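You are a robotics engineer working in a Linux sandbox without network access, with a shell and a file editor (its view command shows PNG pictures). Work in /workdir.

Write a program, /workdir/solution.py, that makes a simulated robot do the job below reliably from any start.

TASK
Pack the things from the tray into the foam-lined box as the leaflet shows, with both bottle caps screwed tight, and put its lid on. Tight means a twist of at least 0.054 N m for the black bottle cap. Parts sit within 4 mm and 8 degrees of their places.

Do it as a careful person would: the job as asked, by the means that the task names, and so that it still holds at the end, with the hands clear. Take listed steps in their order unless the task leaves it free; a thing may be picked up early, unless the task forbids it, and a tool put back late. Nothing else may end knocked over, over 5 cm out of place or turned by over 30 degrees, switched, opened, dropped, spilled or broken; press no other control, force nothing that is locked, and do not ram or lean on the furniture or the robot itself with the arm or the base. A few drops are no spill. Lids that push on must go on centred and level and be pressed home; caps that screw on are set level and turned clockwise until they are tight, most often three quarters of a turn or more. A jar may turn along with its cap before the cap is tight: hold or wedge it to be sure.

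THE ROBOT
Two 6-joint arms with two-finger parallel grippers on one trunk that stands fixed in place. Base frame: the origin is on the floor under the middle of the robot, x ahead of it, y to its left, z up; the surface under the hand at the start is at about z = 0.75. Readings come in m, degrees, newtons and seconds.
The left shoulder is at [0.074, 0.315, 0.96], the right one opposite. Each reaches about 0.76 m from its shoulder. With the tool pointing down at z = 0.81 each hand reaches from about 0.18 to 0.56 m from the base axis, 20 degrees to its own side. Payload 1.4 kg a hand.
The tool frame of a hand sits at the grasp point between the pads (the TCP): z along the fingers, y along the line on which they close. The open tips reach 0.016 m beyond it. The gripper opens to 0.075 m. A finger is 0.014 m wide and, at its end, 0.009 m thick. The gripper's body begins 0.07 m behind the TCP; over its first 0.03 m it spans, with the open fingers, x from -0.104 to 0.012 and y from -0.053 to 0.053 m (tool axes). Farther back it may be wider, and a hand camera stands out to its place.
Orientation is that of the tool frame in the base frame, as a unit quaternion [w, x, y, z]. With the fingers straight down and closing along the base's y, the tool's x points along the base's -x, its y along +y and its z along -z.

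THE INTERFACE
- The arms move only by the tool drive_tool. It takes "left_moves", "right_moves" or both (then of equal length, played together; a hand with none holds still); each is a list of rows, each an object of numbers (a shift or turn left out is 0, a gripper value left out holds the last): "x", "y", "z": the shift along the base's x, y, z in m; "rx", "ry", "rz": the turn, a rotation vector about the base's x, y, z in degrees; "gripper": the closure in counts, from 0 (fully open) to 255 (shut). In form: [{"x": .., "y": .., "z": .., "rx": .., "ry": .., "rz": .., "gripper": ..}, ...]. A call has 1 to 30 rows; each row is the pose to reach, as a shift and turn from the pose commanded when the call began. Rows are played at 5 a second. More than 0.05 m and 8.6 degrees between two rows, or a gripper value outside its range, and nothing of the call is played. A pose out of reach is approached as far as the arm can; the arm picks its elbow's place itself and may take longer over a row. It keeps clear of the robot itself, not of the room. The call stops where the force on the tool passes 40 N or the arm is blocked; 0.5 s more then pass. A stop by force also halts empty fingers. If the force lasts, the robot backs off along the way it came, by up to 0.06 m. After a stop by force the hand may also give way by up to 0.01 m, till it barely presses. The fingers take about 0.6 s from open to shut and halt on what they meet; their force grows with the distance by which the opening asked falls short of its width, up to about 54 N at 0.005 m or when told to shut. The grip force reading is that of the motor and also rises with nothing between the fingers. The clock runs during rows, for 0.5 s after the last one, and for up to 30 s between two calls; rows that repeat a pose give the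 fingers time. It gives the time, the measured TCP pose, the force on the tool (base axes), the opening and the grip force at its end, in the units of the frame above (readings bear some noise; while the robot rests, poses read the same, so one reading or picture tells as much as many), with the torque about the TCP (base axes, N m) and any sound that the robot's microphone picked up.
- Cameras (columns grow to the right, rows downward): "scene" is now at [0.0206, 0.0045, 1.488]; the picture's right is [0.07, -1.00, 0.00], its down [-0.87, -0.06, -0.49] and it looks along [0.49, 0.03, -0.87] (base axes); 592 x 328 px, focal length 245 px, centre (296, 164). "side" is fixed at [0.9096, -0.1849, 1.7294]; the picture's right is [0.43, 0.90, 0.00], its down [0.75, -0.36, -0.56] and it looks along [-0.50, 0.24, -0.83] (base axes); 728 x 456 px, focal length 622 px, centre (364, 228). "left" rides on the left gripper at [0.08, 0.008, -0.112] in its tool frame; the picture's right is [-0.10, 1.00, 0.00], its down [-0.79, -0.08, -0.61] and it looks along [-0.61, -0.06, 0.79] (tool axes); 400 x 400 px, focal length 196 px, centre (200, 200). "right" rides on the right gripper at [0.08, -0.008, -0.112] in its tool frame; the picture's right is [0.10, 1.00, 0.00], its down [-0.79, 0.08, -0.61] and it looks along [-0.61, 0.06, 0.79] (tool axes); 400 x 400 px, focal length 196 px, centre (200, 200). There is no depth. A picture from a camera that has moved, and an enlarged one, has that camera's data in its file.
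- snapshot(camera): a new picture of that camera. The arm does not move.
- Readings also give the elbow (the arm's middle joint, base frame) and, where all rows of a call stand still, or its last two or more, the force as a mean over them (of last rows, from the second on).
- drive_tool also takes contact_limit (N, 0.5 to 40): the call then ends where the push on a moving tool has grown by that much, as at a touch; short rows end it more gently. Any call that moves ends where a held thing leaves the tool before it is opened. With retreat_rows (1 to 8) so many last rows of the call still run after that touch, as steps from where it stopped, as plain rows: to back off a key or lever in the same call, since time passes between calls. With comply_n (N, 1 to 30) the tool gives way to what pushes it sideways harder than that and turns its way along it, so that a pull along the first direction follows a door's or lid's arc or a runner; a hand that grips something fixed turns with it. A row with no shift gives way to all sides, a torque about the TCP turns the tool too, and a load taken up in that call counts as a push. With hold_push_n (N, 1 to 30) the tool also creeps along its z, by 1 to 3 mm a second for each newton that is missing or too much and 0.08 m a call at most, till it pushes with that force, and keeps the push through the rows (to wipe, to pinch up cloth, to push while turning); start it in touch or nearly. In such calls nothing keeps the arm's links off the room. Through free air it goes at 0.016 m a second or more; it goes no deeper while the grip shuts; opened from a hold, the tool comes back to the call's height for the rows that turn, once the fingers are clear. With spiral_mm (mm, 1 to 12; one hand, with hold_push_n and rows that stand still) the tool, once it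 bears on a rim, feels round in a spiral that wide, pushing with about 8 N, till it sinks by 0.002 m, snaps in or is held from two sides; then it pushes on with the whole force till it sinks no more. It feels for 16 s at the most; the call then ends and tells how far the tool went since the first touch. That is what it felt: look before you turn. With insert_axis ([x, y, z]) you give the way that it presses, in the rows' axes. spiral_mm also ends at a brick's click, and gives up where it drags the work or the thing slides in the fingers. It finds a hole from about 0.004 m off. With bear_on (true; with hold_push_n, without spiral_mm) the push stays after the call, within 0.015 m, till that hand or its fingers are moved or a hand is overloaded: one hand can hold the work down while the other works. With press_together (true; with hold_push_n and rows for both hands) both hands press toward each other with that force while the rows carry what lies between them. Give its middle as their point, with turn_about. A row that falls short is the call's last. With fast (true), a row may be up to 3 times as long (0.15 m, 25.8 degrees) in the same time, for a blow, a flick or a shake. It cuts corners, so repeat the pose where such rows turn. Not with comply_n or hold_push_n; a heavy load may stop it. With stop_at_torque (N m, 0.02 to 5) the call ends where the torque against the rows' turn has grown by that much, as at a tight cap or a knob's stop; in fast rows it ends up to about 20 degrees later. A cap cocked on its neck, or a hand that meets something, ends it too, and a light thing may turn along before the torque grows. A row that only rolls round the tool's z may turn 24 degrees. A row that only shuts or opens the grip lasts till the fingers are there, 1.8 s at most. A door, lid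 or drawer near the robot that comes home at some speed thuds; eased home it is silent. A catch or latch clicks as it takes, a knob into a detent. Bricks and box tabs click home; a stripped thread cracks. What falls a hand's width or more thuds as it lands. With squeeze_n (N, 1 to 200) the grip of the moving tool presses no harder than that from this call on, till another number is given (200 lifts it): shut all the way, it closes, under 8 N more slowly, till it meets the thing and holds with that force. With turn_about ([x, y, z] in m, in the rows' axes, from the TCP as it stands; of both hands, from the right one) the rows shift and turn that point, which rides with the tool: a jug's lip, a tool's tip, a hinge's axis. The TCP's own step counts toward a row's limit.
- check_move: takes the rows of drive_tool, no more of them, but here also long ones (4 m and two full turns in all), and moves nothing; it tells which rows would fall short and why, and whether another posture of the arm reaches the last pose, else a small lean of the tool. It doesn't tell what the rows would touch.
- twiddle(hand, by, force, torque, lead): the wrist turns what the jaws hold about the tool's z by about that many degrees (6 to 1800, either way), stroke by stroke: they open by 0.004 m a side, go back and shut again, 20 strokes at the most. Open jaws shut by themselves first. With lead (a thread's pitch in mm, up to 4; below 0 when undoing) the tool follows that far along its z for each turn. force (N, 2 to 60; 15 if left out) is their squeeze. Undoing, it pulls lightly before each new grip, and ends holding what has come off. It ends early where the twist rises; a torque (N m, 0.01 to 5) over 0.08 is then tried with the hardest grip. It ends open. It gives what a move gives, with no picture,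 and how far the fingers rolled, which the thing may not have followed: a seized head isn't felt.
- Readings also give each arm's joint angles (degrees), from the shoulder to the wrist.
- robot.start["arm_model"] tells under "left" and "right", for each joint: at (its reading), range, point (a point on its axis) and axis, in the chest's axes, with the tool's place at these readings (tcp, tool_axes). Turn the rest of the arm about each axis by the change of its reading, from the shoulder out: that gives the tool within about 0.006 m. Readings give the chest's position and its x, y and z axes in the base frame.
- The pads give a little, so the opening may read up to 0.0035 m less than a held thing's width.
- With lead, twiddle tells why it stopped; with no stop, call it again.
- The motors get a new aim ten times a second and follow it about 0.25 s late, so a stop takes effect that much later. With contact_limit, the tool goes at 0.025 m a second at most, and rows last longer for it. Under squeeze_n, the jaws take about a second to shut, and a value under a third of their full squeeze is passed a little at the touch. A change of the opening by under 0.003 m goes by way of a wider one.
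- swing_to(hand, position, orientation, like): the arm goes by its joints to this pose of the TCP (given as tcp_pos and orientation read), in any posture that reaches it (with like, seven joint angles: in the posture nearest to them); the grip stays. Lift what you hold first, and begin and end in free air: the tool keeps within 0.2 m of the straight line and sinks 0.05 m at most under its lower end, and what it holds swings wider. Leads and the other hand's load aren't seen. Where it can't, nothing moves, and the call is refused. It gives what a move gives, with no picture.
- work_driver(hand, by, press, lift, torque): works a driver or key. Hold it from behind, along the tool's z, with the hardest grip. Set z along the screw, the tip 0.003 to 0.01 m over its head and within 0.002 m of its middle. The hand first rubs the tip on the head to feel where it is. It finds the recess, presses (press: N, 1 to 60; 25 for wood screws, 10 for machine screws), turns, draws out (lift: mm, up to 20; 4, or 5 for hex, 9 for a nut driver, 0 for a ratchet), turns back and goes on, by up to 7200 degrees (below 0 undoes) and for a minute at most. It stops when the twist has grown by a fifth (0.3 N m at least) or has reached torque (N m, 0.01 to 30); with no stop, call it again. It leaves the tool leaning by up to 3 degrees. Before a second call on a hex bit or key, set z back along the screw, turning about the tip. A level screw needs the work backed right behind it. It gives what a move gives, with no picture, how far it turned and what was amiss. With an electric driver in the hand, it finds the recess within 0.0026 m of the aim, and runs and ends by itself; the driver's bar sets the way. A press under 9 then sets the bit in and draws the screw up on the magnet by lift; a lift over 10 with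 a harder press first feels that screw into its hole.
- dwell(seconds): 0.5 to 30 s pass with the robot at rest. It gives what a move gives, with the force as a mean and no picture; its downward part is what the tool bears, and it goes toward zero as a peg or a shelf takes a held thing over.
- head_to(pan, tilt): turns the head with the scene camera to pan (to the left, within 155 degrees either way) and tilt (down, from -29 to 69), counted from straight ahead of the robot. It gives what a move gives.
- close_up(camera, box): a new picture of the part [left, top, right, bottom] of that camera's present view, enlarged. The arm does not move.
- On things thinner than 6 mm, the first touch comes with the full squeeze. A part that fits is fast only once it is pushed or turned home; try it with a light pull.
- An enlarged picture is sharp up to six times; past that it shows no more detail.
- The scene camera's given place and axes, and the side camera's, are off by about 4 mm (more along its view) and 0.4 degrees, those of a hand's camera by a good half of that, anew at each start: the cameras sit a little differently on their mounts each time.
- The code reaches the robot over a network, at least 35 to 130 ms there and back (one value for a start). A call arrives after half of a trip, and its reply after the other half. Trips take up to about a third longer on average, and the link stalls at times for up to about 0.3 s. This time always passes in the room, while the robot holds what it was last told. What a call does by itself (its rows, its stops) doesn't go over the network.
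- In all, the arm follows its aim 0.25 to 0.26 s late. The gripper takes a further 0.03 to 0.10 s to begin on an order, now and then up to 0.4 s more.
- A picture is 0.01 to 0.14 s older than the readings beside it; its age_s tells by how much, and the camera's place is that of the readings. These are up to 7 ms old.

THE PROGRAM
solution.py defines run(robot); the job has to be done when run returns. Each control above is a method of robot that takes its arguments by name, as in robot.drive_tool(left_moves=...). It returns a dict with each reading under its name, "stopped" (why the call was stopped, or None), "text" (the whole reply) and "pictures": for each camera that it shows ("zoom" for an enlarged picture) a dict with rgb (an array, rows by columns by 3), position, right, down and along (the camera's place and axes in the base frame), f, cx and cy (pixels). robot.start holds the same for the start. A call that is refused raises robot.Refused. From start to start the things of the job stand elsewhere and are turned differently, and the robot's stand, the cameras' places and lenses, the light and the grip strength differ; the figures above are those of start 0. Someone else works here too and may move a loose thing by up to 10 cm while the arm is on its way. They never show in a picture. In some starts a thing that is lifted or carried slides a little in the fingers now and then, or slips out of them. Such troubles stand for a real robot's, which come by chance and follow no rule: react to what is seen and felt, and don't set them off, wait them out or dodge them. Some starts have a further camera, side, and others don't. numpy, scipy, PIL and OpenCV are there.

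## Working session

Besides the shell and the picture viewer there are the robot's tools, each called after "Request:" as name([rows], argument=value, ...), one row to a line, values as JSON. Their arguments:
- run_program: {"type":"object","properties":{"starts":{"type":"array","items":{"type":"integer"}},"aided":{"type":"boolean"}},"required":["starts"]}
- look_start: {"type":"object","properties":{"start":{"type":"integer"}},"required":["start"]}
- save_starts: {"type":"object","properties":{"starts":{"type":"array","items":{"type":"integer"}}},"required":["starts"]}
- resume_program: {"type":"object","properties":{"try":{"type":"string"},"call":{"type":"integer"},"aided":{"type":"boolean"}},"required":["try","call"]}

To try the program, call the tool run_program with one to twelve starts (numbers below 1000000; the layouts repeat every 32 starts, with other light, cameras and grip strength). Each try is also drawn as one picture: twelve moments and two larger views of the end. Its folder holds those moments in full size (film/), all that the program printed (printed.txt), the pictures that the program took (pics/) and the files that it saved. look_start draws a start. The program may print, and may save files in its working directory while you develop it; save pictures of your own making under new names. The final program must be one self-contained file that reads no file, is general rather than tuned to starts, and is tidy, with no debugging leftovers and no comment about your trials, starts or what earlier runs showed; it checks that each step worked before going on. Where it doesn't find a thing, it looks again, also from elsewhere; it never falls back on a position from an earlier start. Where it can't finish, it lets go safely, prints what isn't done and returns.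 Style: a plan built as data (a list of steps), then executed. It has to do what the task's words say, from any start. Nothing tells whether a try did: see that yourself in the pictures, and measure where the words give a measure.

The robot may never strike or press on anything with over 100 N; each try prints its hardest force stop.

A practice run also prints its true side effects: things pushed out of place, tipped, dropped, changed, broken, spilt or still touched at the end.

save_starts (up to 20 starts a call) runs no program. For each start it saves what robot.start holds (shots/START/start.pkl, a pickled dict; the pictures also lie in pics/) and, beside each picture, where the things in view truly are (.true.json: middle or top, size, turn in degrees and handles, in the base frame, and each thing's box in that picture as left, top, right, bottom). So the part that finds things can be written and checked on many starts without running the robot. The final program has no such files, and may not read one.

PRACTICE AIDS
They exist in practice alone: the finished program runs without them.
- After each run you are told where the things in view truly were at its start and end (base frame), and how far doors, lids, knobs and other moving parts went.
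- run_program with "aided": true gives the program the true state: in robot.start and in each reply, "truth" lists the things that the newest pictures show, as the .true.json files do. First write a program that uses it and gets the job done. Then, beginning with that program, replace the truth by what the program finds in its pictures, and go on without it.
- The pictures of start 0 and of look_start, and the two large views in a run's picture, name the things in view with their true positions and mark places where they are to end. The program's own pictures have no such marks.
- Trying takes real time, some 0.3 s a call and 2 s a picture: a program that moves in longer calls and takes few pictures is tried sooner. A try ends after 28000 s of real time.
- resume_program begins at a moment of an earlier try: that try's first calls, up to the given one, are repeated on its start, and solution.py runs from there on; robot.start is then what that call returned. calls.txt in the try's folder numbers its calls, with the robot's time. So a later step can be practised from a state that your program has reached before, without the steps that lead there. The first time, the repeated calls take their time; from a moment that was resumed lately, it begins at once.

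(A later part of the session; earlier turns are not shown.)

```bash
cd /workdir; cat src/55_move.py src/60_plan.py
```

```text
def attitude(shoulder, x, y, z, lean, sideways, roll):
    """Tool poses at these points, leaning away from the shoulder and to the side, and rolled."""
    bearing = np.arctan2(y - shoulder[1, 3], x - shoulder[0, 3])
    return shift(x, y, z) @ turn(Z, bearing) @ turn(Y, -lean) @ turn(X, sideways) @ turn(Z, roll) @ POINT_DOWN


def subdivide(waypoints, pace=1.0):
    """Joint angles along straight legs between the waypoints, in steps that one row can take."""
    path = []
    for a, b in zip(waypoints, waypoints[1:]):
        steps = np.diff(forward(np.linspace(a, b, 21)), axis=0)
        shifts = np.linalg.norm(steps[:, :3, 3], axis=1).max() / 0.042
        turns = np.linalg.norm(steps[:, :3, :3], axis=(1, 2)).max() / np.sqrt(2) / (7.4 * DEG)
        path += list(np.linspace(a, b, int(20 * max(shifts, turns) / pace) + 2)[1:])


class Arm:
    """Moves one arm to true poses and takes pictures with its camera."""

    def __init__(self, robot, side):
        self.robot, self.side = robot, side
        self.lens = robot.start['pictures'][side]
        self.model = ArmModel(side, inverse(read_pose(robot.start, side)) @ camera_pose(self.lens))
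        self.aim = self.joints = read_joints(robot.start, side)
        self.heading = np.zeros(6)
        self.rest = np.array([55 if side == 'left' else -55, 4, 14, -33, 0, 0]) * DEG
        self.part = self.held = None    # what the hand carries, and its pose in the tool's frame
        self.taken = []                 # the poses in that frame at which it may have been taken
        self.mishaps = []               # tool poses at which something went wrong
        self.read(robot.start)

    def read(self, reply):
        motors, self.reading = read_joints(reply, self.side), read_pose(reply, self.side)
        self.joints = np.clip(self.joints, motors - PLAY, motors + PLAY)
        self.opening = reply[self.side + '_opening']
        self.force = np.array(reply[self.side + '_ft_force'])
        self.torque = np.array(reply[self.side + '_ft_torque'])
        self.text = reply['text']

    @property
    def tool(self):
        return self.model.tool(self.joints)

    def hand(self):
        return hand_solids(round(self.opening / MM))

    def send(self, rows, opening=None, **options):
        """Plays rows of shifts and turns; gives the reason if the arm was stopped."""
        rows = [dict(zip(('x', 'y', 'z', 'rx', 'ry', 'rz'), map(float, row))) for row in rows]
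        if opening is not None:
            rows[0]['gripper'] = float(np.clip(255 * (1 - opening / WIDEST), 0, 255))
        reply = self.robot.drive_tool(**{self.side + '_moves': rows}, **options)
        self.read(reply)
        return reply['stopped'] or ('out of reach' if 'out of reach' in reply['text'] else None)

    def drive(self, path, opening=None, gain=0.7, **options):
        """Takes the joints through the rows of a path; gives the reason if the arm was stopped.

        Each aim is set ahead by the joints' friction and play. By the gain, what is still missed goes into later aims.
        """
        if np.isnan(path).any():
            raise Trouble(f'the {self.side} arm cannot reach that far')
        for first in range(0, len(path), 26):
            part, headings = np.array(path[first:first + 26]), [self.heading]
            for step in np.diff([self.joints, *part], axis=0):
                headings.append(np.clip(headings[-1] + step / (0.12 * DEG), -1, 1))
            aims = part + (FRICTION + PLAY) * headings[1:]
            before, poses = forward(self.aim), forward(subdivide([self.aim, *aims], 1.13))
            turns = to_step(poses @ inverse(before))[:, :3] / DEG
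            stopped = self.send(np.c_[poses[:, :3, 3] - before[:3, 3], turns], opening, **options)
            if stopped:
                self.aim, self.heading = self.joints, np.zeros(6)
                return stopped
            self.aim, self.heading = aims[-1] + gain * (self.joints - part[-1]), headings[-1]
        return None

    def settle(self, tool, tolerance):
        """Corrects the arm until the tool is at a pose; tells whether it got there."""
        for _ in range(4):
            distance, angle = gap(self.tool, tool)
            if distance + 0.05 * angle < tolerance:
                return True
            self.drive(subdivide([self.joints, self.model.joints(tool)]))
        return gap(self.tool, tool)[0] < 2 * tolerance

    def grip(self, opening, squeeze=200):
        self.send([np.zeros(6)], opening, squeeze_n=squeeze)

    def column(self, tool, height, step=0.02, **options):
        """Goes straight up or down to some height above a tool pose, and at once onto that line."""
        now = self.tool[2, 3] - tool[2, 3]
        heights = np.linspace(now, height, int(abs(height - now) / step) + 2)[1:]
        path = self.model.joints(self.above(tool, np.r_[heights, height]))
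        return self.drive(subdivide([self.joints, *path]), **options)

    def room(self, tools, obstacles, enough=0.03):
        """The clearance of the hand and its load at each of the tool poses."""
        room = clearance(self.hand(), tools, obstacles, enough)
        return np.minimum(room, clearance(self.part.shape.solids, tools @ self.held, obstacles, enough)) if self.part else room

    def above(self, tools, height):
        """The tool poses raised by some height; where that is out of reach, leaning out just enough."""
        tools = shift(z=height) @ tools
        bearing = np.arctan2(*(tools[..., :2, 3] - self.model.shoulder[:2, 3]).T[::-1])
        pivot = shift(*tools[..., :3, 3].T) @ turn(Z, bearing)
        result = tools
        for lean in np.arange(1, 250 * np.max(height), 1.5) * DEG:
            short = (self.model.leeway(result, slice(1, 4)) < 3 * DEG) & (lean < 250 * DEG * np.asarray(height))
            if not short.any():
                break
            result = np.where(short[..., None, None], pivot @ turn(Y, -lean) @ inverse(pivot) @ tools, result)
        return result

    def raised(self, joints, level):
        """Joint angles that lift the tool to some level, if it is lower and that can be reached."""
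        tool = self.model.tool(joints)
        tool = self.above(tool, max(level - tool[2, 3], 0))
        return self.model.joints(tool) if self.model.leeway(tool) > 0 else joints

    def travel(self, goal, obstacles, opening=None, margin=0.02):
        """Goes to a tool pose, or to given joint angles, by a way that is clear."""
        start, end = self.joints, goal if goal.ndim == 1 else self.model.joints(goal)
        if np.isnan(end).any():
            raise Trouble('a pose is out of reach')
        ends = self.model.tool(np.array([start, end]))
        tucked = [np.r_[joints[0], self.rest[1:5], joints[5]] for joints in (start, end)]
        ways = [[]]
        for height in (0.89, 0.92, 0.96):
            up, over = self.raised(start, height), self.raised(end, height)
            ways += [[up], [over], [up, over]]
        ways += [[up, tucked[0], over], [up, tucked[1], over], [up, *tucked, over]]
        rooms = self.room(ends, obstacles)
        for slope, way in itertools.product((0.15, 0), ways):
            tools = self.model.tool(subdivide([start, *way, end], 0.4))
            needed = 0.8 * rooms - 1 * MM + slope * np.linalg.norm(tools[:, None, :3, 3] - ends[:, :3, 3], axis=2)
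            if (self.room(tools, obstacles, margin) >= np.minimum(needed.min(1), margin)).all():
                stopped = self.drive(subdivide([start, *way, end, end]), opening)
                if stopped:
                    raise Trouble(f'the {self.side} arm was stopped: {stopped}')
                return
        raise Trouble(f'the {self.side} arm has no clear way')

    def look(self, points=None, border=0.01):
        """A picture from the hand's camera, taken at rest; with points, enlarged to show them and a border."""
        for attempt in range(3):
            if attempt:
                self.send([np.zeros(6)])
            pose = self.tool @ self.model.camera_in_tool()
            if points is None:
                picture = self.robot.snapshot(camera=self.side)['pictures'][self.side]
            else:
                picture = self.robot.close_up(camera=self.side, box=self.frame(pose, points, border))['pictures']['zoom']
            if gap(self.reading, camera_pose(picture) @ inverse(self.model.mount))[0] < 2.2 * MM:
                break
        return View(picture, pose, [(self.tool, self.hand()[:10])])

    def frame(self, camera, points, border):
        whole = View(self.lens, camera)
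        width = whole.rgb.shape[1]
        pixels = whole.project(points).clip(0, width)
        distance = np.linalg.norm(np.mean(points, 0) - camera[:3, 3])
        size = int(np.clip(np.ptp(pixels, axis=0).max() + 2 * border * whole.focal / distance, width / 5, width))
        left, top = np.clip((pixels.min(0) + pixels.max(0) - size) / 2, 0, width - size).astype(int).tolist()
        return [left, top, left + size, top + size]

    def vantage(self, points, angles, heights, obstacles, margin, leeway, weights=1.0):
        """A tool pose with the given lean, sideways lean and roll from which the points show best."""
        middle = points.mean(0)
        offsets = np.arange(-0.33, 0.331, 0.03)
        x, y, z = (axis.ravel() for axis in np.meshgrid(middle[0] + offsets, middle[1] + offsets, heights))
        tools = attitude(self.model.shoulder, x, y, z, *(np.array(angles) * DEG))
        wrists = apply(tools, (-0.044, 0, -0.1663))[:, 0]
        ahead = np.linalg.norm(wrists[:, :2] - self.model.shoulder[:2, 3], axis=1) > 0.2
        tools = tools[(self.model.leeway(tools) > leeway) & ahead & (np.minimum(x, wrists[:, 0]) > 0.18)]
        cameras = tools @ self.model.camera_in_tool()
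        local = apply(inverse(cameras), points)
        u, v = abs(local[..., 0] / local[..., 2]), local[..., 1] / local[..., 2]
        free = np.min([0.95 - u, v + 0.95, 0.35 - v, u - v - 0.2, local[..., 2]], 0)
        distance = np.linalg.norm(local, axis=2)
        steepness = (cameras[:, None, 2, 3] - points[:, 2]) / distance
        score = (np.clip(free / 0.15, 0, 1) * steepness ** 2 / np.sqrt(distance) * weights).sum(1)
        best = np.argsort(-score)[:200]
        clear = best[(score[best] > 0) & (self.room(tools[best], obstacles, margin) >= margin)]
        return tools[clear[0]] if len(clear) else None


# ---------------------------------------------------------------- grasps and ways from place to place

LIFT = 0.09         # how far a hand goes straight up from a grasp, and comes straight down
FINGER_GAP = 0.004  # between each open finger and the part
LEAST_ROOM = 0.002  # between the hand and anything else
CARRY_COST = 2.0
HOLDS = {  # the width, depth and height of what the fingers may close on, in mm, if not the whole part
    'teal bottle': (24, 24, 52), 'brown bottle': (24, 24, 52), 'charger': (27, 27, 40), 'heater': (50, 27, 53),
    'adaptor': (60, 30, 46), 'red reel': (38, 18, 54), 'white reel': (38, 18, 54), 'green tube': (99, 18, 54),
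    'white tube': (99, 18, 54)}


@dataclass
class Grasps:
    tools: np.ndarray   # poses of the tool in the part's frame
    widths: np.ndarray
    costs: np.ndarray


@cache
def grasps_for(kind):
    """Ways to hold a part: across each of its axes, from all round, deep or shallow, in the middle or near a corner."""
    shape = SHAPES[kind]
    size = np.array(HOLDS[kind]) * MM if kind in HOLDS else shape.size
    middle, half, rows = np.array([0, 0, size[Z] / 2]), np.minimum(size, shape.size) / 2, []
    if kind == 'lid':
        size, middle, half = np.array([99, 14, 99]) * MM, np.array([0, 0, 38 * MM]), np.zeros(3)
    for axis, sign, angle in itertools.product((X, Y, Z), (-1, 1), np.arange(-165, 181, 15) * DEG):
        if size[axis] > 0.067 or (axis == Z and kind in HOLDS):
            continue
        across = sign * np.eye(3)[axis]
        along = to_pose(np.r_[across * angle, 0, 0, 0])[:3, :3] @ ([0, 0, -1] if axis != Z else [0, -1, 0])
        tool = np.eye(4)
        tool[:3, :3] = np.c_[np.cross(across, along), across, along]
        side = -np.sign(along.round(3))
        main = side * (abs(along) > abs(along).max() - 1e-3) * ([1, 1, 1] if abs(along[Z]) < 0.1 else [0, 0, 1])
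        top = side * [0, 0, 1] if abs(along[Z]) > 0.1 else main
        for toward, inset, depth, cost in ((top, 16, 10, 0), (top, 16, 6, 0.05), (top, 14, 3, 0.2), (side, 14, 7, 0.3),
                                           (side, 8, 3, 1.0)):
            point = middle + toward * np.maximum(half - inset * MM, 0)
            pose = shift(*(point + along * (depth - 16) * MM)) @ tool
            rows.append((pose, size[axis], cost + (0 if axis == Y else 0.25) + 2 * abs(point[X]) / 0.1))
    tools, widths, costs = map(np.array, zip(*rows))
    _, first = np.unique(tools.reshape(-1, 16).round(4), axis=0, return_index=True)
    first = first[clearance(hand_solids(40)[8:], tools[first], [(np.eye(4), shape.solids)]) > 3 * MM]
    return Grasps(tools[first], widths[first], costs[first])


@cache
def askew_grasps(kind):
    """Grasps for an upright part that is too far off for a square one: the fingers meet its faces at an angle."""
    square, shape = grasps_for(kind), SHAPES[kind]
    keep = (square.tools[:, 2, 2] < -0.4) & (abs(square.tools[:, 2, 1]) < 0.1) & (square.widths < 0.04)
    bases, rows = square.tools[keep], []
    size = np.minimum(np.array(HOLDS.get(kind, (999,) * 3)) * MM, shape.size)
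    grid = np.meshgrid(*(np.linspace(-side / 2, side / 2, int(side / 0.004) + 2) for side in size))
    body = np.stack(grid, -1).reshape(-1, 3) + [0, 0, size[Z] / 2]
    for twist, tilt in itertools.product((-30, -15, 0, 15, 30), (-40, -30, -20, -10, 0, 10, 20, 30, 40)):
        angle = np.hypot(twist, tilt)
        if not 0 < angle < 43:
            continue
        level = shift(*bases[:, :3, 3].T) @ turn(Z, np.arctan2(-bases[:, 0, 1], bases[:, 1, 1]))
        tools = level @ turn(Z, twist * DEG) @ turn(X, tilt * DEG) @ inverse(level) @ bases
        tools = tools @ shift(z=square.widths[keep] / 2 * np.tan(abs(tilt) * DEG))
        x, y, z = np.moveaxis(apply(inverse(tools), body), -1, 0)
        between = (x < 0.009) & (x > np.where(z > 0.005, -0.008, -0.05)) & (z < 0.017)
        low, high = np.where(between, y, 1).min(1), np.where(between, y, -1).max(1)
        good = (0.01 < high - low) & (high - low < WIDEST - 0.012)
        rows.append((tools[good] @ shift(y=(low + high)[good] / 2), np.ceil((high - low)[good] / 0.004 + 0.5) * 0.004,
                     square.costs[keep][good] + (angle / 25) ** 2))
    return Grasps(*map(np.concatenate, zip(*rows)))


def open_hand(width):
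    return hand_solids(round(min(width + 2 * FINGER_GAP, WIDEST) / MM))


def reach_costs(arm, tools):
    """What it costs to work at these tool poses, by their slant and reach alone; infinite where it can't be done."""
    slant = np.arccos(np.clip(-tools[..., 2, 2], -1, 1))
    camera_up = tools[..., 2, 0] > 0
    costs = np.full(slant.shape, np.inf)
    upright = (abs(tools[..., 2, 1]) < 0.72) & (slant < np.where(camera_up, 46, 76) * DEG)
    leeway = np.minimum(arm.model.leeway(tools[upright]), arm.model.leeway(shift(z=0.03) @ tools[upright]))
    strain = np.maximum(1 - leeway / (10 * DEG), 0) ** 2 + (slant[upright] / (50 * DEG)) ** 2 * (1 + camera_up[upright])
    costs[upright] = np.where(leeway > 1.5 * DEG, 0.5 * strain, np.inf)
    return costs


def station_costs(arm, pose, grasps, obstacles):
    """What it costs to take a part from a pose, or leave it there, with each grasp."""
    tools = pose @ grasps.tools
    costs = reach_costs(arm, tools)
    for width in np.unique(grasps.widths):
        index = np.flatnonzero(np.isfinite(costs) & (grasps.widths == width))
        room = np.full(len(index), 0.009)
        for height in (0, 0.012, 0.028, 0.05, LIFT):
            left = room > LEAST_ROOM
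            if left.any():
                raised = arm.above(tools[index[left]], height)
                room[left] = np.minimum(room[left], clearance(open_hand(width), raised, obstacles, 0.009))
                room[left] *= arm.model.leeway(raised) > 1 * DEG
        costs[index] += np.where(room > LEAST_ROOM, 2.5 * (1 - room / 0.009) ** 2, np.inf)
    for tool in arm.mishaps:
        costs += 3 * np.exp(-((tools - tool)[:, :3] ** 2).sum(1) @ [8, 8, 8, 2000])
    return costs


@dataclass
class Leg:
    """One carry: an arm takes a part by a grasp and leaves it at its place or, if not final, at a resting place."""
    arm: Arm
    grasp: np.ndarray
    width: float
    end: np.ndarray
    final: bool
    cost: float


def first_leg(arms, grasps, take, leave, ends, rests, obstacles, direct):
    """The first carry of the cheapest chain of carries that ends at one of the ends.

    Take and leave (for each end) are the costs for each arm and grasp. The resting places come as poses and costs,
    and are checked for room only once a chain uses them.
    """
    carry = CARRY_COST + np.tile(grasps.costs, len(arms))
    if not np.isfinite(take).any() or not np.isfinite(leave).any():
        return None
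    stops, checked = np.full((1, len(carry)), np.inf), set()
    if not direct or (take + carry + leave.min(0)).min() > 2.1 * CARRY_COST:
        poses, prices = rests()
        stops = np.concatenate([reach_costs(arm, poses[:, None] @ grasps.tools) for arm in arms], 1)
        stops = np.vstack([stops + prices[:, None] / 2, np.full(len(carry), np.inf)]).astype(np.float32)
    for _ in range(250):
        levels = [carry + leave.min(0)]  # what is still to pay with a part in hand and so many stops ahead
        totals = [take + levels[0] + (0 if direct else np.inf)]
        while len(levels) < 4 and np.min(totals) > 1.1 * CARRY_COST * (len(levels) + 1):
            levels.append(carry + (stops + (stops + levels[-1]).min(1)[:, None]).min(0))
            totals.append(take + levels[-1])
        count, first = np.unravel_index(np.argmin(totals), np.shape(totals))
        if not np.isfinite(totals[count][first]):
            return None
        chain, held = [], first
        for level in levels[:count][::-1]:
            chain.append(int((stops[:, held] + (stops + level).min(1)).argmin()))
            held = (stops[chain[-1]] + level).argmin()
        if checked.issuperset(chain):
            arm, index = divmod(first, len(grasps.tools))
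            end = poses[chain[0]] if chain else ends[leave[:, first].argmin()]
            return Leg(arms[arm], grasps.tools[index], grasps.widths[index], end, not chain, totals[count][first])
        for k in set(chain) - checked:
            stops[k] = np.concatenate([station_costs(arm, poses[k], grasps, obstacles) for arm in arms]) + prices[k] / 2
            checked.add(k)
    return None


def postures(shape):
    """The ways in which a part can rest on a flat surface, upright first."""
    result = []
    for tip in (np.eye(4), turn(X, np.pi / 2), turn(Y, np.pi / 2)):
        corners = np.vstack([apply(tip, solid.corners) - [0, 0, solid.radius] for solid in shape.solids])
        result.append(shift(*-apply(tip, shape.middle)[0, :2], -corners[:, 2].min()) @ tip)
    return result


def resting_places(shape, surface, half, obstacles, upright):
    """Free poses on a level surface of the given half sizes, and what each costs for being near other things."""
    xs, ys = (axis.ravel() for axis in np.meshgrid(*(np.linspace(0.012 - side, side - 0.012, 21) for side in half)))
    places = surface @ shift(xs, ys)
    free = clearance([drum(2, 9, 60)], places, obstacles, 0.07)
    kept = []
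    for i in np.argsort(-free.round(3) - 0.1 * np.hypot(xs, ys), kind='stable'):
        if free[i] > 0.02 and all(np.hypot(xs[i] - xs[k], ys[i] - ys[k]) > 0.03 for k in kept):
            kept.append(i)
    poses = np.concatenate([(places[kept][:, None] @ turn(Z, np.arange(0, 360 if k else 180, 15) * DEG) @ posture)
                            .reshape(-1, 4, 4) for k, posture in enumerate(postures(shape)[:1 if upright else 3])])
    room = clearance([block(*shape.size[:2] / MM, 0, shape.size[Z] / MM)], poses, obstacles, 0.04)
    good = (abs(apply(inverse(surface) @ poses, shape.corners)[..., :2]) < half).all((1, 2)) & (room > 0.012)
    return poses[good], 1.5 * (1 - room[good] / 0.04) ** 2


def squared(held, shape, part):
    """How a shape sits in the tool's frame once the fingers have centred it and turned it part of the way square."""
    pads = np.array([0, 0, 0.01])
    across = held[:3, abs(held[Y, :3]).argmax()]
    across = across * np.sign(across[Y])
    offset = across * (across @ (apply(held, shape.middle)[0] - pads))
    twist = unit(np.cross(across, [0, 1, 0])) * np.arccos(min(across[Y], 1))
    return shift(*pads) @ to_pose(np.r_[twist * part, 0, 0, 0]) @ shift(*-pads - offset) @ held
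```

```bash
cd /workdir; cat src/62_find.py src/70_job.py
```

```text
# ---------------------------------------------------------------- finding parts

PAINTS = {  # brightness, red over green and yellow over blue, as logarithms against the tray's grey; spread of brightness
    'teal': (-0.45, -0.65, -0.3, 0.4), 'brown': (-0.8, 0.33, 0.3, 0.3), 'blue': (-0.25, -0.33, -0.72, 0.45),
    'pink': (0, 0.34, 0.14, 0.45), 'orange': (-0.25, 0.47, 0.95, 0.4), 'red': (-0.5, 0.78, 0.45, 0.35),
    'green': (-0.25, -0.22, 0.3, 0.35), 'yellow': (0, 0.12, 0.88, 0.45), 'purple': (-0.1, 0.21, -0.25, 0.45),
    'beige': (-0.05, 0.17, 0.38, 0.45), 'black': (-1, 0, 0, 0.3), 'white': (0.5, 0, 0.04, 0.2),
    'tray': (0, 0, 0, 0.2), 'table': (-0.27, 0.21, 0.73, 0.25)}
COLOURS = {
    'battery': ['blue'], 'teal bottle': ['teal'], 'red reel': ['red'], 'cotton buds': ['purple'], 'soap': ['pink'],
    'charger': ['orange'], 'green tube': ['green'], 'plasters': ['yellow'], 'thread': ['beige'], 'brown bottle': ['brown'],
    'adaptor': ['black'], 'heater': ['white'], 'white reel': ['patterned'], 'white tube': ['patterned'],
    'cap': ['black']}
OPPONENTS = np.array([[1, 1, 1], [3, -3, 0], [1.5, 1.5, -3]]) / 3
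SEARCH_CELL = 4 * MM
SLICES = np.array([10, 30, 45, 62]) * MM   # heights over the ground at which colours are sought


def tones(view):
    return cv2.transform(np.log(cv2.GaussianBlur(view.rgb.astype(np.float32), (0, 0), 0.8) + 8), OPPONENTS)


def paint_maps(view, grey):
    """For each paint, how likely each pixel is to show it."""
    image, maps = tones(view) - np.float32(grey), {}
    for name, (*tone, scatter) in PAINTS.items():
        sigma = np.r_[scatter, 0.04 + 0.17 * np.abs(tone[1:]) + 0.04 * np.hypot(*tone[1:])]
        strain = cv2.transform(np.square((image - np.float32(tone)) / np.float32(sigma)), np.ones((1, 3)))
        maps[name] = (1 + strain / 8) ** -6
    total = sum(maps.values()) + 0.01
    maps = {name: likelihood / total for name, likelihood in maps.items()}
    detail = cv2.GaussianBlur(abs(image[..., 0] - cv2.GaussianBlur(image[..., 0], (0, 0), 1.5)), (0, 0), 3)
    maps['patterned'] = (maps['black'] + maps['tray'] + maps['white']) * detail ** 2 / (detail ** 2 + 0.025 ** 2)
    return maps


class Search:
    """Seeks parts in a set of views, over a grid of points on which they may rest."""

    def __init__(self, views, grey, ground):
        self.views, self.ground = views, ground
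        self.edges = [edge_maps(view.contrast, 1.2) for view in views]
        self.paints = [paint_maps(view, grey) for view in views]
        self.slices = [ground.reshape(-1, 3) + [0, 0, height] for height in SLICES]
        self.open = [[view.sees(points) / self.distance(view, points) ** 2 for view in views] for points in self.slices]
        self.known, self.room = [], np.ones(ground.shape[:2])
        solid = cv2.GaussianBlur(np.maximum(self.votes(['table'], 0), ground[..., Z] > TABLE_Z + 1 * MM), (0, 0), 2)
        self.solid = np.minimum(maximum_filter(solid, 17) / 0.4, 1)

    @staticmethod
    def distance(view, points):
        return np.linalg.norm(points - view.pose[:3, 3], axis=-1)

    def exclude(self, pose, solids):
        """Takes a known thing, and what it hides, out of the search."""
        self.known.append((pose, solids))
        for points, weights in zip(self.slices, self.open):
            local = apply(inverse(pose), points)
            for view, weight in zip(self.views, weights):
                weight[hidden(local, apply(inverse(pose), view.pose[:3, 3])[0], solids, 2 * MM)] = 0
        for solid in solids:
            outside = abs(apply(inverse(pose), self.ground + [0, 0, SLICES[0]]) - solid.middle) - solid.half
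            self.room = np.minimum(self.room, np.linalg.norm(np.maximum(outside, 0), axis=2))

    def colour(self, paints, i, points):
        pixels = self.views[i].project(points)
        return sum(sample(self.paints[i][paint], pixels) for paint in paints)

    def votes(self, paints, layer):
        """For each ground point, how far the views agree on these paints in one of the slices."""
        points, weights = self.slices[layer].reshape(self.ground.shape), np.reshape(self.open[layer], (-1, *self.room.shape))
        return sum(weight * self.colour(paints, i, points) for i, weight in enumerate(weights)) / (weights.sum(0) + 15)

    def spots(self, kind, height):
        """The ground points over which the kind's colours stand out up to some height, best first."""
        blur = np.linalg.norm(SHAPES[kind].size[:2]) / SEARCH_CELL / 6
        votes = np.mean([self.votes(COLOURS[kind], layer) for layer in np.flatnonzero(SLICES < height)], 0)
        votes = cv2.GaussianBlur(votes, (0, 0), blur) - cv2.GaussianBlur(votes, (0, 0), 5 + 2 * blur)
        return [self.ground[j, i] for j, i in peaks(votes * self.solid * np.minimum(self.room / 0.022, 1), 10, 7)]

    def scan(self, kind, spot, posture, turns):
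        """The likeliest poses of a part near a spot, in one posture."""
        shape = SHAPES[kind]
        reach = 3 + int(np.linalg.norm(shape.size) / 0.022)
        steps = np.arange(-reach, reach + 1) * 3 * MM
        offsets = np.array([(x, y, 0) for x in steps for y in steps])[:, None]
        yaws = np.linspace(0, turns * np.pi, 1 + int(turns * (6 + np.linalg.norm(shape.size) / 0.009)), endpoint=False)
        poses, scores = shift(*spot) @ turn(Z, yaws) @ posture, np.zeros((len(yaws), len(offsets)))
        for i in self.nearest(spot, 5):
            view = self.views[i]
            for pose, score in zip(poses, scores):
                edges = visible_edges(shape, pose, view)
                points, along, worth = (column[::1 + len(edges[0]) // 50] for column in edges)
                if len(points) > 5:
                    layers = direction_bins(edge_geometry(points, along, pose, view)[1])
                    x, y = view.project(apply(pose, points) + offsets).round().astype(int).clip(0, len(view.rgb) - 1).T
                    score += worth @ self.edges[i][layers[:, None], y, x] / (worth.sum() + 5)
                    inner = apply(pose, 0.7 * points[::3] + 0.3 * shape.middle)
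                    score += 0.15 * self.colour(COLOURS[kind], i, inner + offsets).mean(1)
        return [shift(steps[a], steps[b]) @ poses[k] for k, a, b in peaks(scores.reshape(-1, len(steps), len(steps)), 2, 3)]

    def nearest(self, spot, count):
        """The views that show the most around a spot."""
        points = spot + np.array([(x, y, z) for x in (-0.01, 0.01) for y in (-0.01, 0.01) for z in (0.015, 0.045)])
        worth = np.array([view.sees(points, self.known).sum() / self.distance(view, spot) for view in self.views])
        return [i for i in np.argsort(-worth)[:count] if worth[i] > 0]

    def judge(self, kind, pose, tilt):
        """Fits a part near a pose and gives a mark for its edges and colours."""
        shape, chosen = SHAPES[kind], self.nearest(pose[:3, 3], 7)
        sigma = lever(inverse(pose) @ shift(*pose[:3, 3])) @ spread((tilt, tilt, 6), (4, 4, 0.7 + tilt / 3))
        found = refine(shape, pose, [self.views[i] for i in chosen], sigma, 3 * MM, self.known)
        inner, colours = apply(found.pose, 0.7 * shape.points[::5] + 0.3 * shape.middle), [np.zeros(5)]
        colours += [self.colour(COLOURS[kind], i, inner[None])[0][self.views[i].sees(inner, self.known)] for i in chosen]
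        overlap = -clearance(shape.solids, found.pose, self.known, 0.001)[0]
        return (found.support * found.count / (found.count + 15) + 0.3 * np.concatenate(colours).mean()
                - (overlap > 0.004)), found.pose

    def best(self, kind, lying):
        """The mark and the pose of the likeliest part of a kind."""
        shape, found = SHAPES[kind], []
        turns = 0 if kind == 'cap' and not lying else 1 + lying

        def around(spot, stances):
            return [(*self.judge(kind, pose, 3 if lying else 0.1), spot[Z], stance, count)
                    for stance in stances for pose in self.scan(kind, spot, stance, turns)]

        for count, spot in enumerate(self.spots(kind, 0.02 if lying else shape.size[Z])):
            found += around(spot, postures(shape)[1:] if lying else [np.eye(4)])
            mark, pose, level, stance, _ = max(found, key=lambda one: one[0])
            if mark > 0.8 - 0.01 * count:
                break
        found += around(np.r_[apply(pose, shape.middle)[0, :2], level], [stance])
        return sorted(found, key=lambda one: -one[0])


# ---------------------------------------------------------------- what is where

CALIBRATION_ANGLES = [  # lean, sideways lean and roll of the tool, in degrees, for the left arm
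    (15, 0, 0), (20, 12, -45), (15, -15, -90), (30, 15, -100), (35, -12, -30), (12, 18, 20), (30, -10, 60),
    (15, 12, 100), (8, -18, 85), (45, 0, 10)]
SURVEY_ANGLES = [(0, 0, 0), (10, 0, -90), (10, 0, 90), (25, 0, 0), (30, 0, -70), (30, 0, 70), (5, 0, -110),
                 (5, 0, 110), (40, 0, 20), (10, 0, -40), (10, 0, 40), (40, 0, -20)]


class Lost(Trouble):
    """Something is not where it was."""


@dataclass(eq=False)
class Part:
    kind: str
    pose: np.ndarray
    place: str = None   # the name of its place in the box, once it is there

    @property
    def shape(self):
        return SHAPES[self.kind]

    @property
    def body(self):
        return self.pose, self.shape.solids

    @property
    def corners(self):
        return apply(self.pose, self.shape.corners)


class Bench:
    """The arms, and what is known of the things on the table."""

    def __init__(self, robot):
        self.robot = robot
        self.arms = {side: Arm(robot, side) for side in ('left', 'right')}
        self.box_shape = box_shape()
        self.box = self.tray = self.lid = None
        self.parts = []
        self.fixed = [(shift(0.5, 0, TABLE_Z), [block(1500, 2500, -100, 0)])]

    def scene(self):
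        return View(self.robot.snapshot(camera='scene')['pictures']['scene'])

    def spot(self, shape, view, middle, reach, yaws):
        guesses = sweep(shape, view, (*middle, TABLE_Z), reach, np.array(yaws) * DEG, 4 * MM, 6)
        found = max((refine(shape, guess, [view], spread((0, 0, 5), (20, 20, 3)), 4 * MM) for guess in guesses),
                    key=lambda found: found.support)
        return standing(*found.pose[:2, 3], TABLE_Z, yaw_of(found.pose)), found.support

    def find_furniture(self):
        view = self.scene()
        facing = np.arange(-125, -54, 2.5)
        self.box, support = self.spot(box_shape(spacing=6), view, (0.42, -0.05), (0.25, 0.35), [*facing, *facing + 180])
        x, y = self.box[:2, 3]
        self.tray, _ = self.spot(TRAY, view, (x + 0.05, y + 0.33), (0.15, 0.13), np.arange(-15, 16, 1.5))
        self.lid, _ = self.spot(LID, view, (x, y - 0.35), (0.15, 0.15), facing)
        behind = apply(self.box, self.box_shape.points)[:, 0].max()
        leaflet = shift(behind, self.tray[1, 3] - 0.18, TABLE_Z) @ turn(Y, 25 * DEG)
        self.fixed += [(leaflet, [block(400, 500, 0, 320, x=200, y=-250)])]

    def obstacles(self, *without):
        furniture = [(self.box, self.box_shape.solids), (self.tray, TRAY_SOLIDS), (self.lid, LID.solids)]
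        return self.fixed + furniture + [part.body for part in self.parts if part not in without]

    def surroundings(self, *without):
        """The obstacles for long moves, which keep above whatever may stand on the table unseen."""
        return self.obstacles(*without) + [(shift(0.5, 0, TABLE_Z), [block(1500, 2500, 0, 80)])]

    def park(self, *arms):
        for arm in arms:
            if abs(arm.joints - arm.rest).max() > 2 * DEG:
                arm.travel(arm.rest, self.surroundings())

    def call(self, arm):
        """Makes room for an arm."""
        self.park(*(other for other in self.arms.values() if other is not arm))
        return arm

    def calibrate(self, side):
        arm = self.call(self.arms[side])
        mirror = np.array([1, 1, 1] if side == 'left' else [1, -1, -1])
        points = apply(self.box, [(x * MM, y * MM, FOAM_TOP * MM) for x, y, *_ in POCKETS.values()])
        for angles in CALIBRATION_ANGLES:
            doubt = 1 / (1 + len(arm.model.sightings))
            tool = arm.vantage(points, mirror * angles, 0.875 + 0.075 * doubt + np.array([0, 0.03, 0.06]),
                               self.surroundings(), 0.03 + 0.05 * doubt, (4 + 12 * doubt) * DEG)
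            if tool is None:
                continue
            arm.travel(tool, self.surroundings(), opening=0, margin=0.03 + 0.03 * doubt)
            view = arm.look()
            found = align(self.box_shape, self.box, view, int(15 + 45 * doubt))
            if found.support > 0.55:
                arm.model.learn(arm.joints, view.pose, found, self.box)
                misfit = arm.model.solve()
        LOG('cal', arm.side, misfit.round(1))

    def tour(self, arm, points, count):
        """Pictures from several sides that between them show the points."""
        views, need = [], np.ones(len(points))
        for angles in SURVEY_ANGLES[:count]:
            tool = arm.vantage(points, angles, [0.87, 0.9, 0.93], self.surroundings(), 0.025, 4 * DEG, need)
            if tool is not None:
                arm.travel(tool, self.surroundings(), opening=0)
                views.append(arm.look())
                near = np.linalg.norm(points - views[-1].pose[:3, 3], axis=1) < 0.36
                need[views[-1].sees(points) & near] *= 0.35
        return views

    def check_lid(self):
        views = self.tour(self.call(self.arms['right']), apply(self.lid, LID.corners[1::2] * [0.7, 0.7, 0.6]), 3)
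        found = fit(LID, self.lid, views, spread((0.1, 0.1, 2), (10, 10, 1)))
        LOG('lid', round(found.support, 2), found.count, D(self.lid, found.pose))
        self.lid = found.pose

    def survey(self):
        xs, ys = np.meshgrid(np.linspace(-0.19, 0.29, 9), np.linspace(-0.16, 0.27, 8))
        views = self.tour(self.call(self.arms['left']), apply(self.tray, np.c_[xs.ravel(), ys.ravel(), 0 * xs.ravel() + 0.03]), 12)
        found = fit(TRAY, self.tray, views, spread((0.1, 0.1, 1), (10, 10, 1)))
        LOG('tray', round(found.support, 2), found.count, D(self.tray, found.pose))
        self.tray = found.pose

    def sight(self, arm, part, sigma, border=0.01):
        """Looks at a part where it rests and brings its pose up to date."""
        view = arm.look(part.corners, border)
        level = lever(inverse(part.pose) @ shift(*part.pose[:3, 3]))
        found = fit(part.shape, part.pose, [view], level @ sigma, self.obstacles(part))
        LOG(' sight', round(found.support, 2), found.count, D(part.pose, found.pose))
        SHOW(view, part.shape, found.pose)
        if found.support < 0.45:
            raise Lost(f'the {part.kind} is not where it was')
        part.pose = found.pose
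        return view

    def move_box(self, pose):
        for part in self.parts:
            if part.place:
                part.pose = pose @ inverse(self.box) @ part.pose
        self.box = pose

    def check_box(self, view, near, sigma):
        """Brings the box's pose up to date, as it shows around a pose near which the hand is to work."""
        shape = box_shape(frozenset(part.place for part in self.parts), 3)
        found = fit(shape, self.box, [view], lever(inverse(self.box) @ near) @ sigma, [part.body for part in self.parts])
        LOG(' box', round(found.support, 2), found.count, D(near, found.pose @ inverse(self.box) @ near))
        SHOW(view, shape, found.pose)
        if found.count > 25 and found.support < 0.6:
            raise Lost('the box is not where it was')
        self.move_box(found.pose)
```

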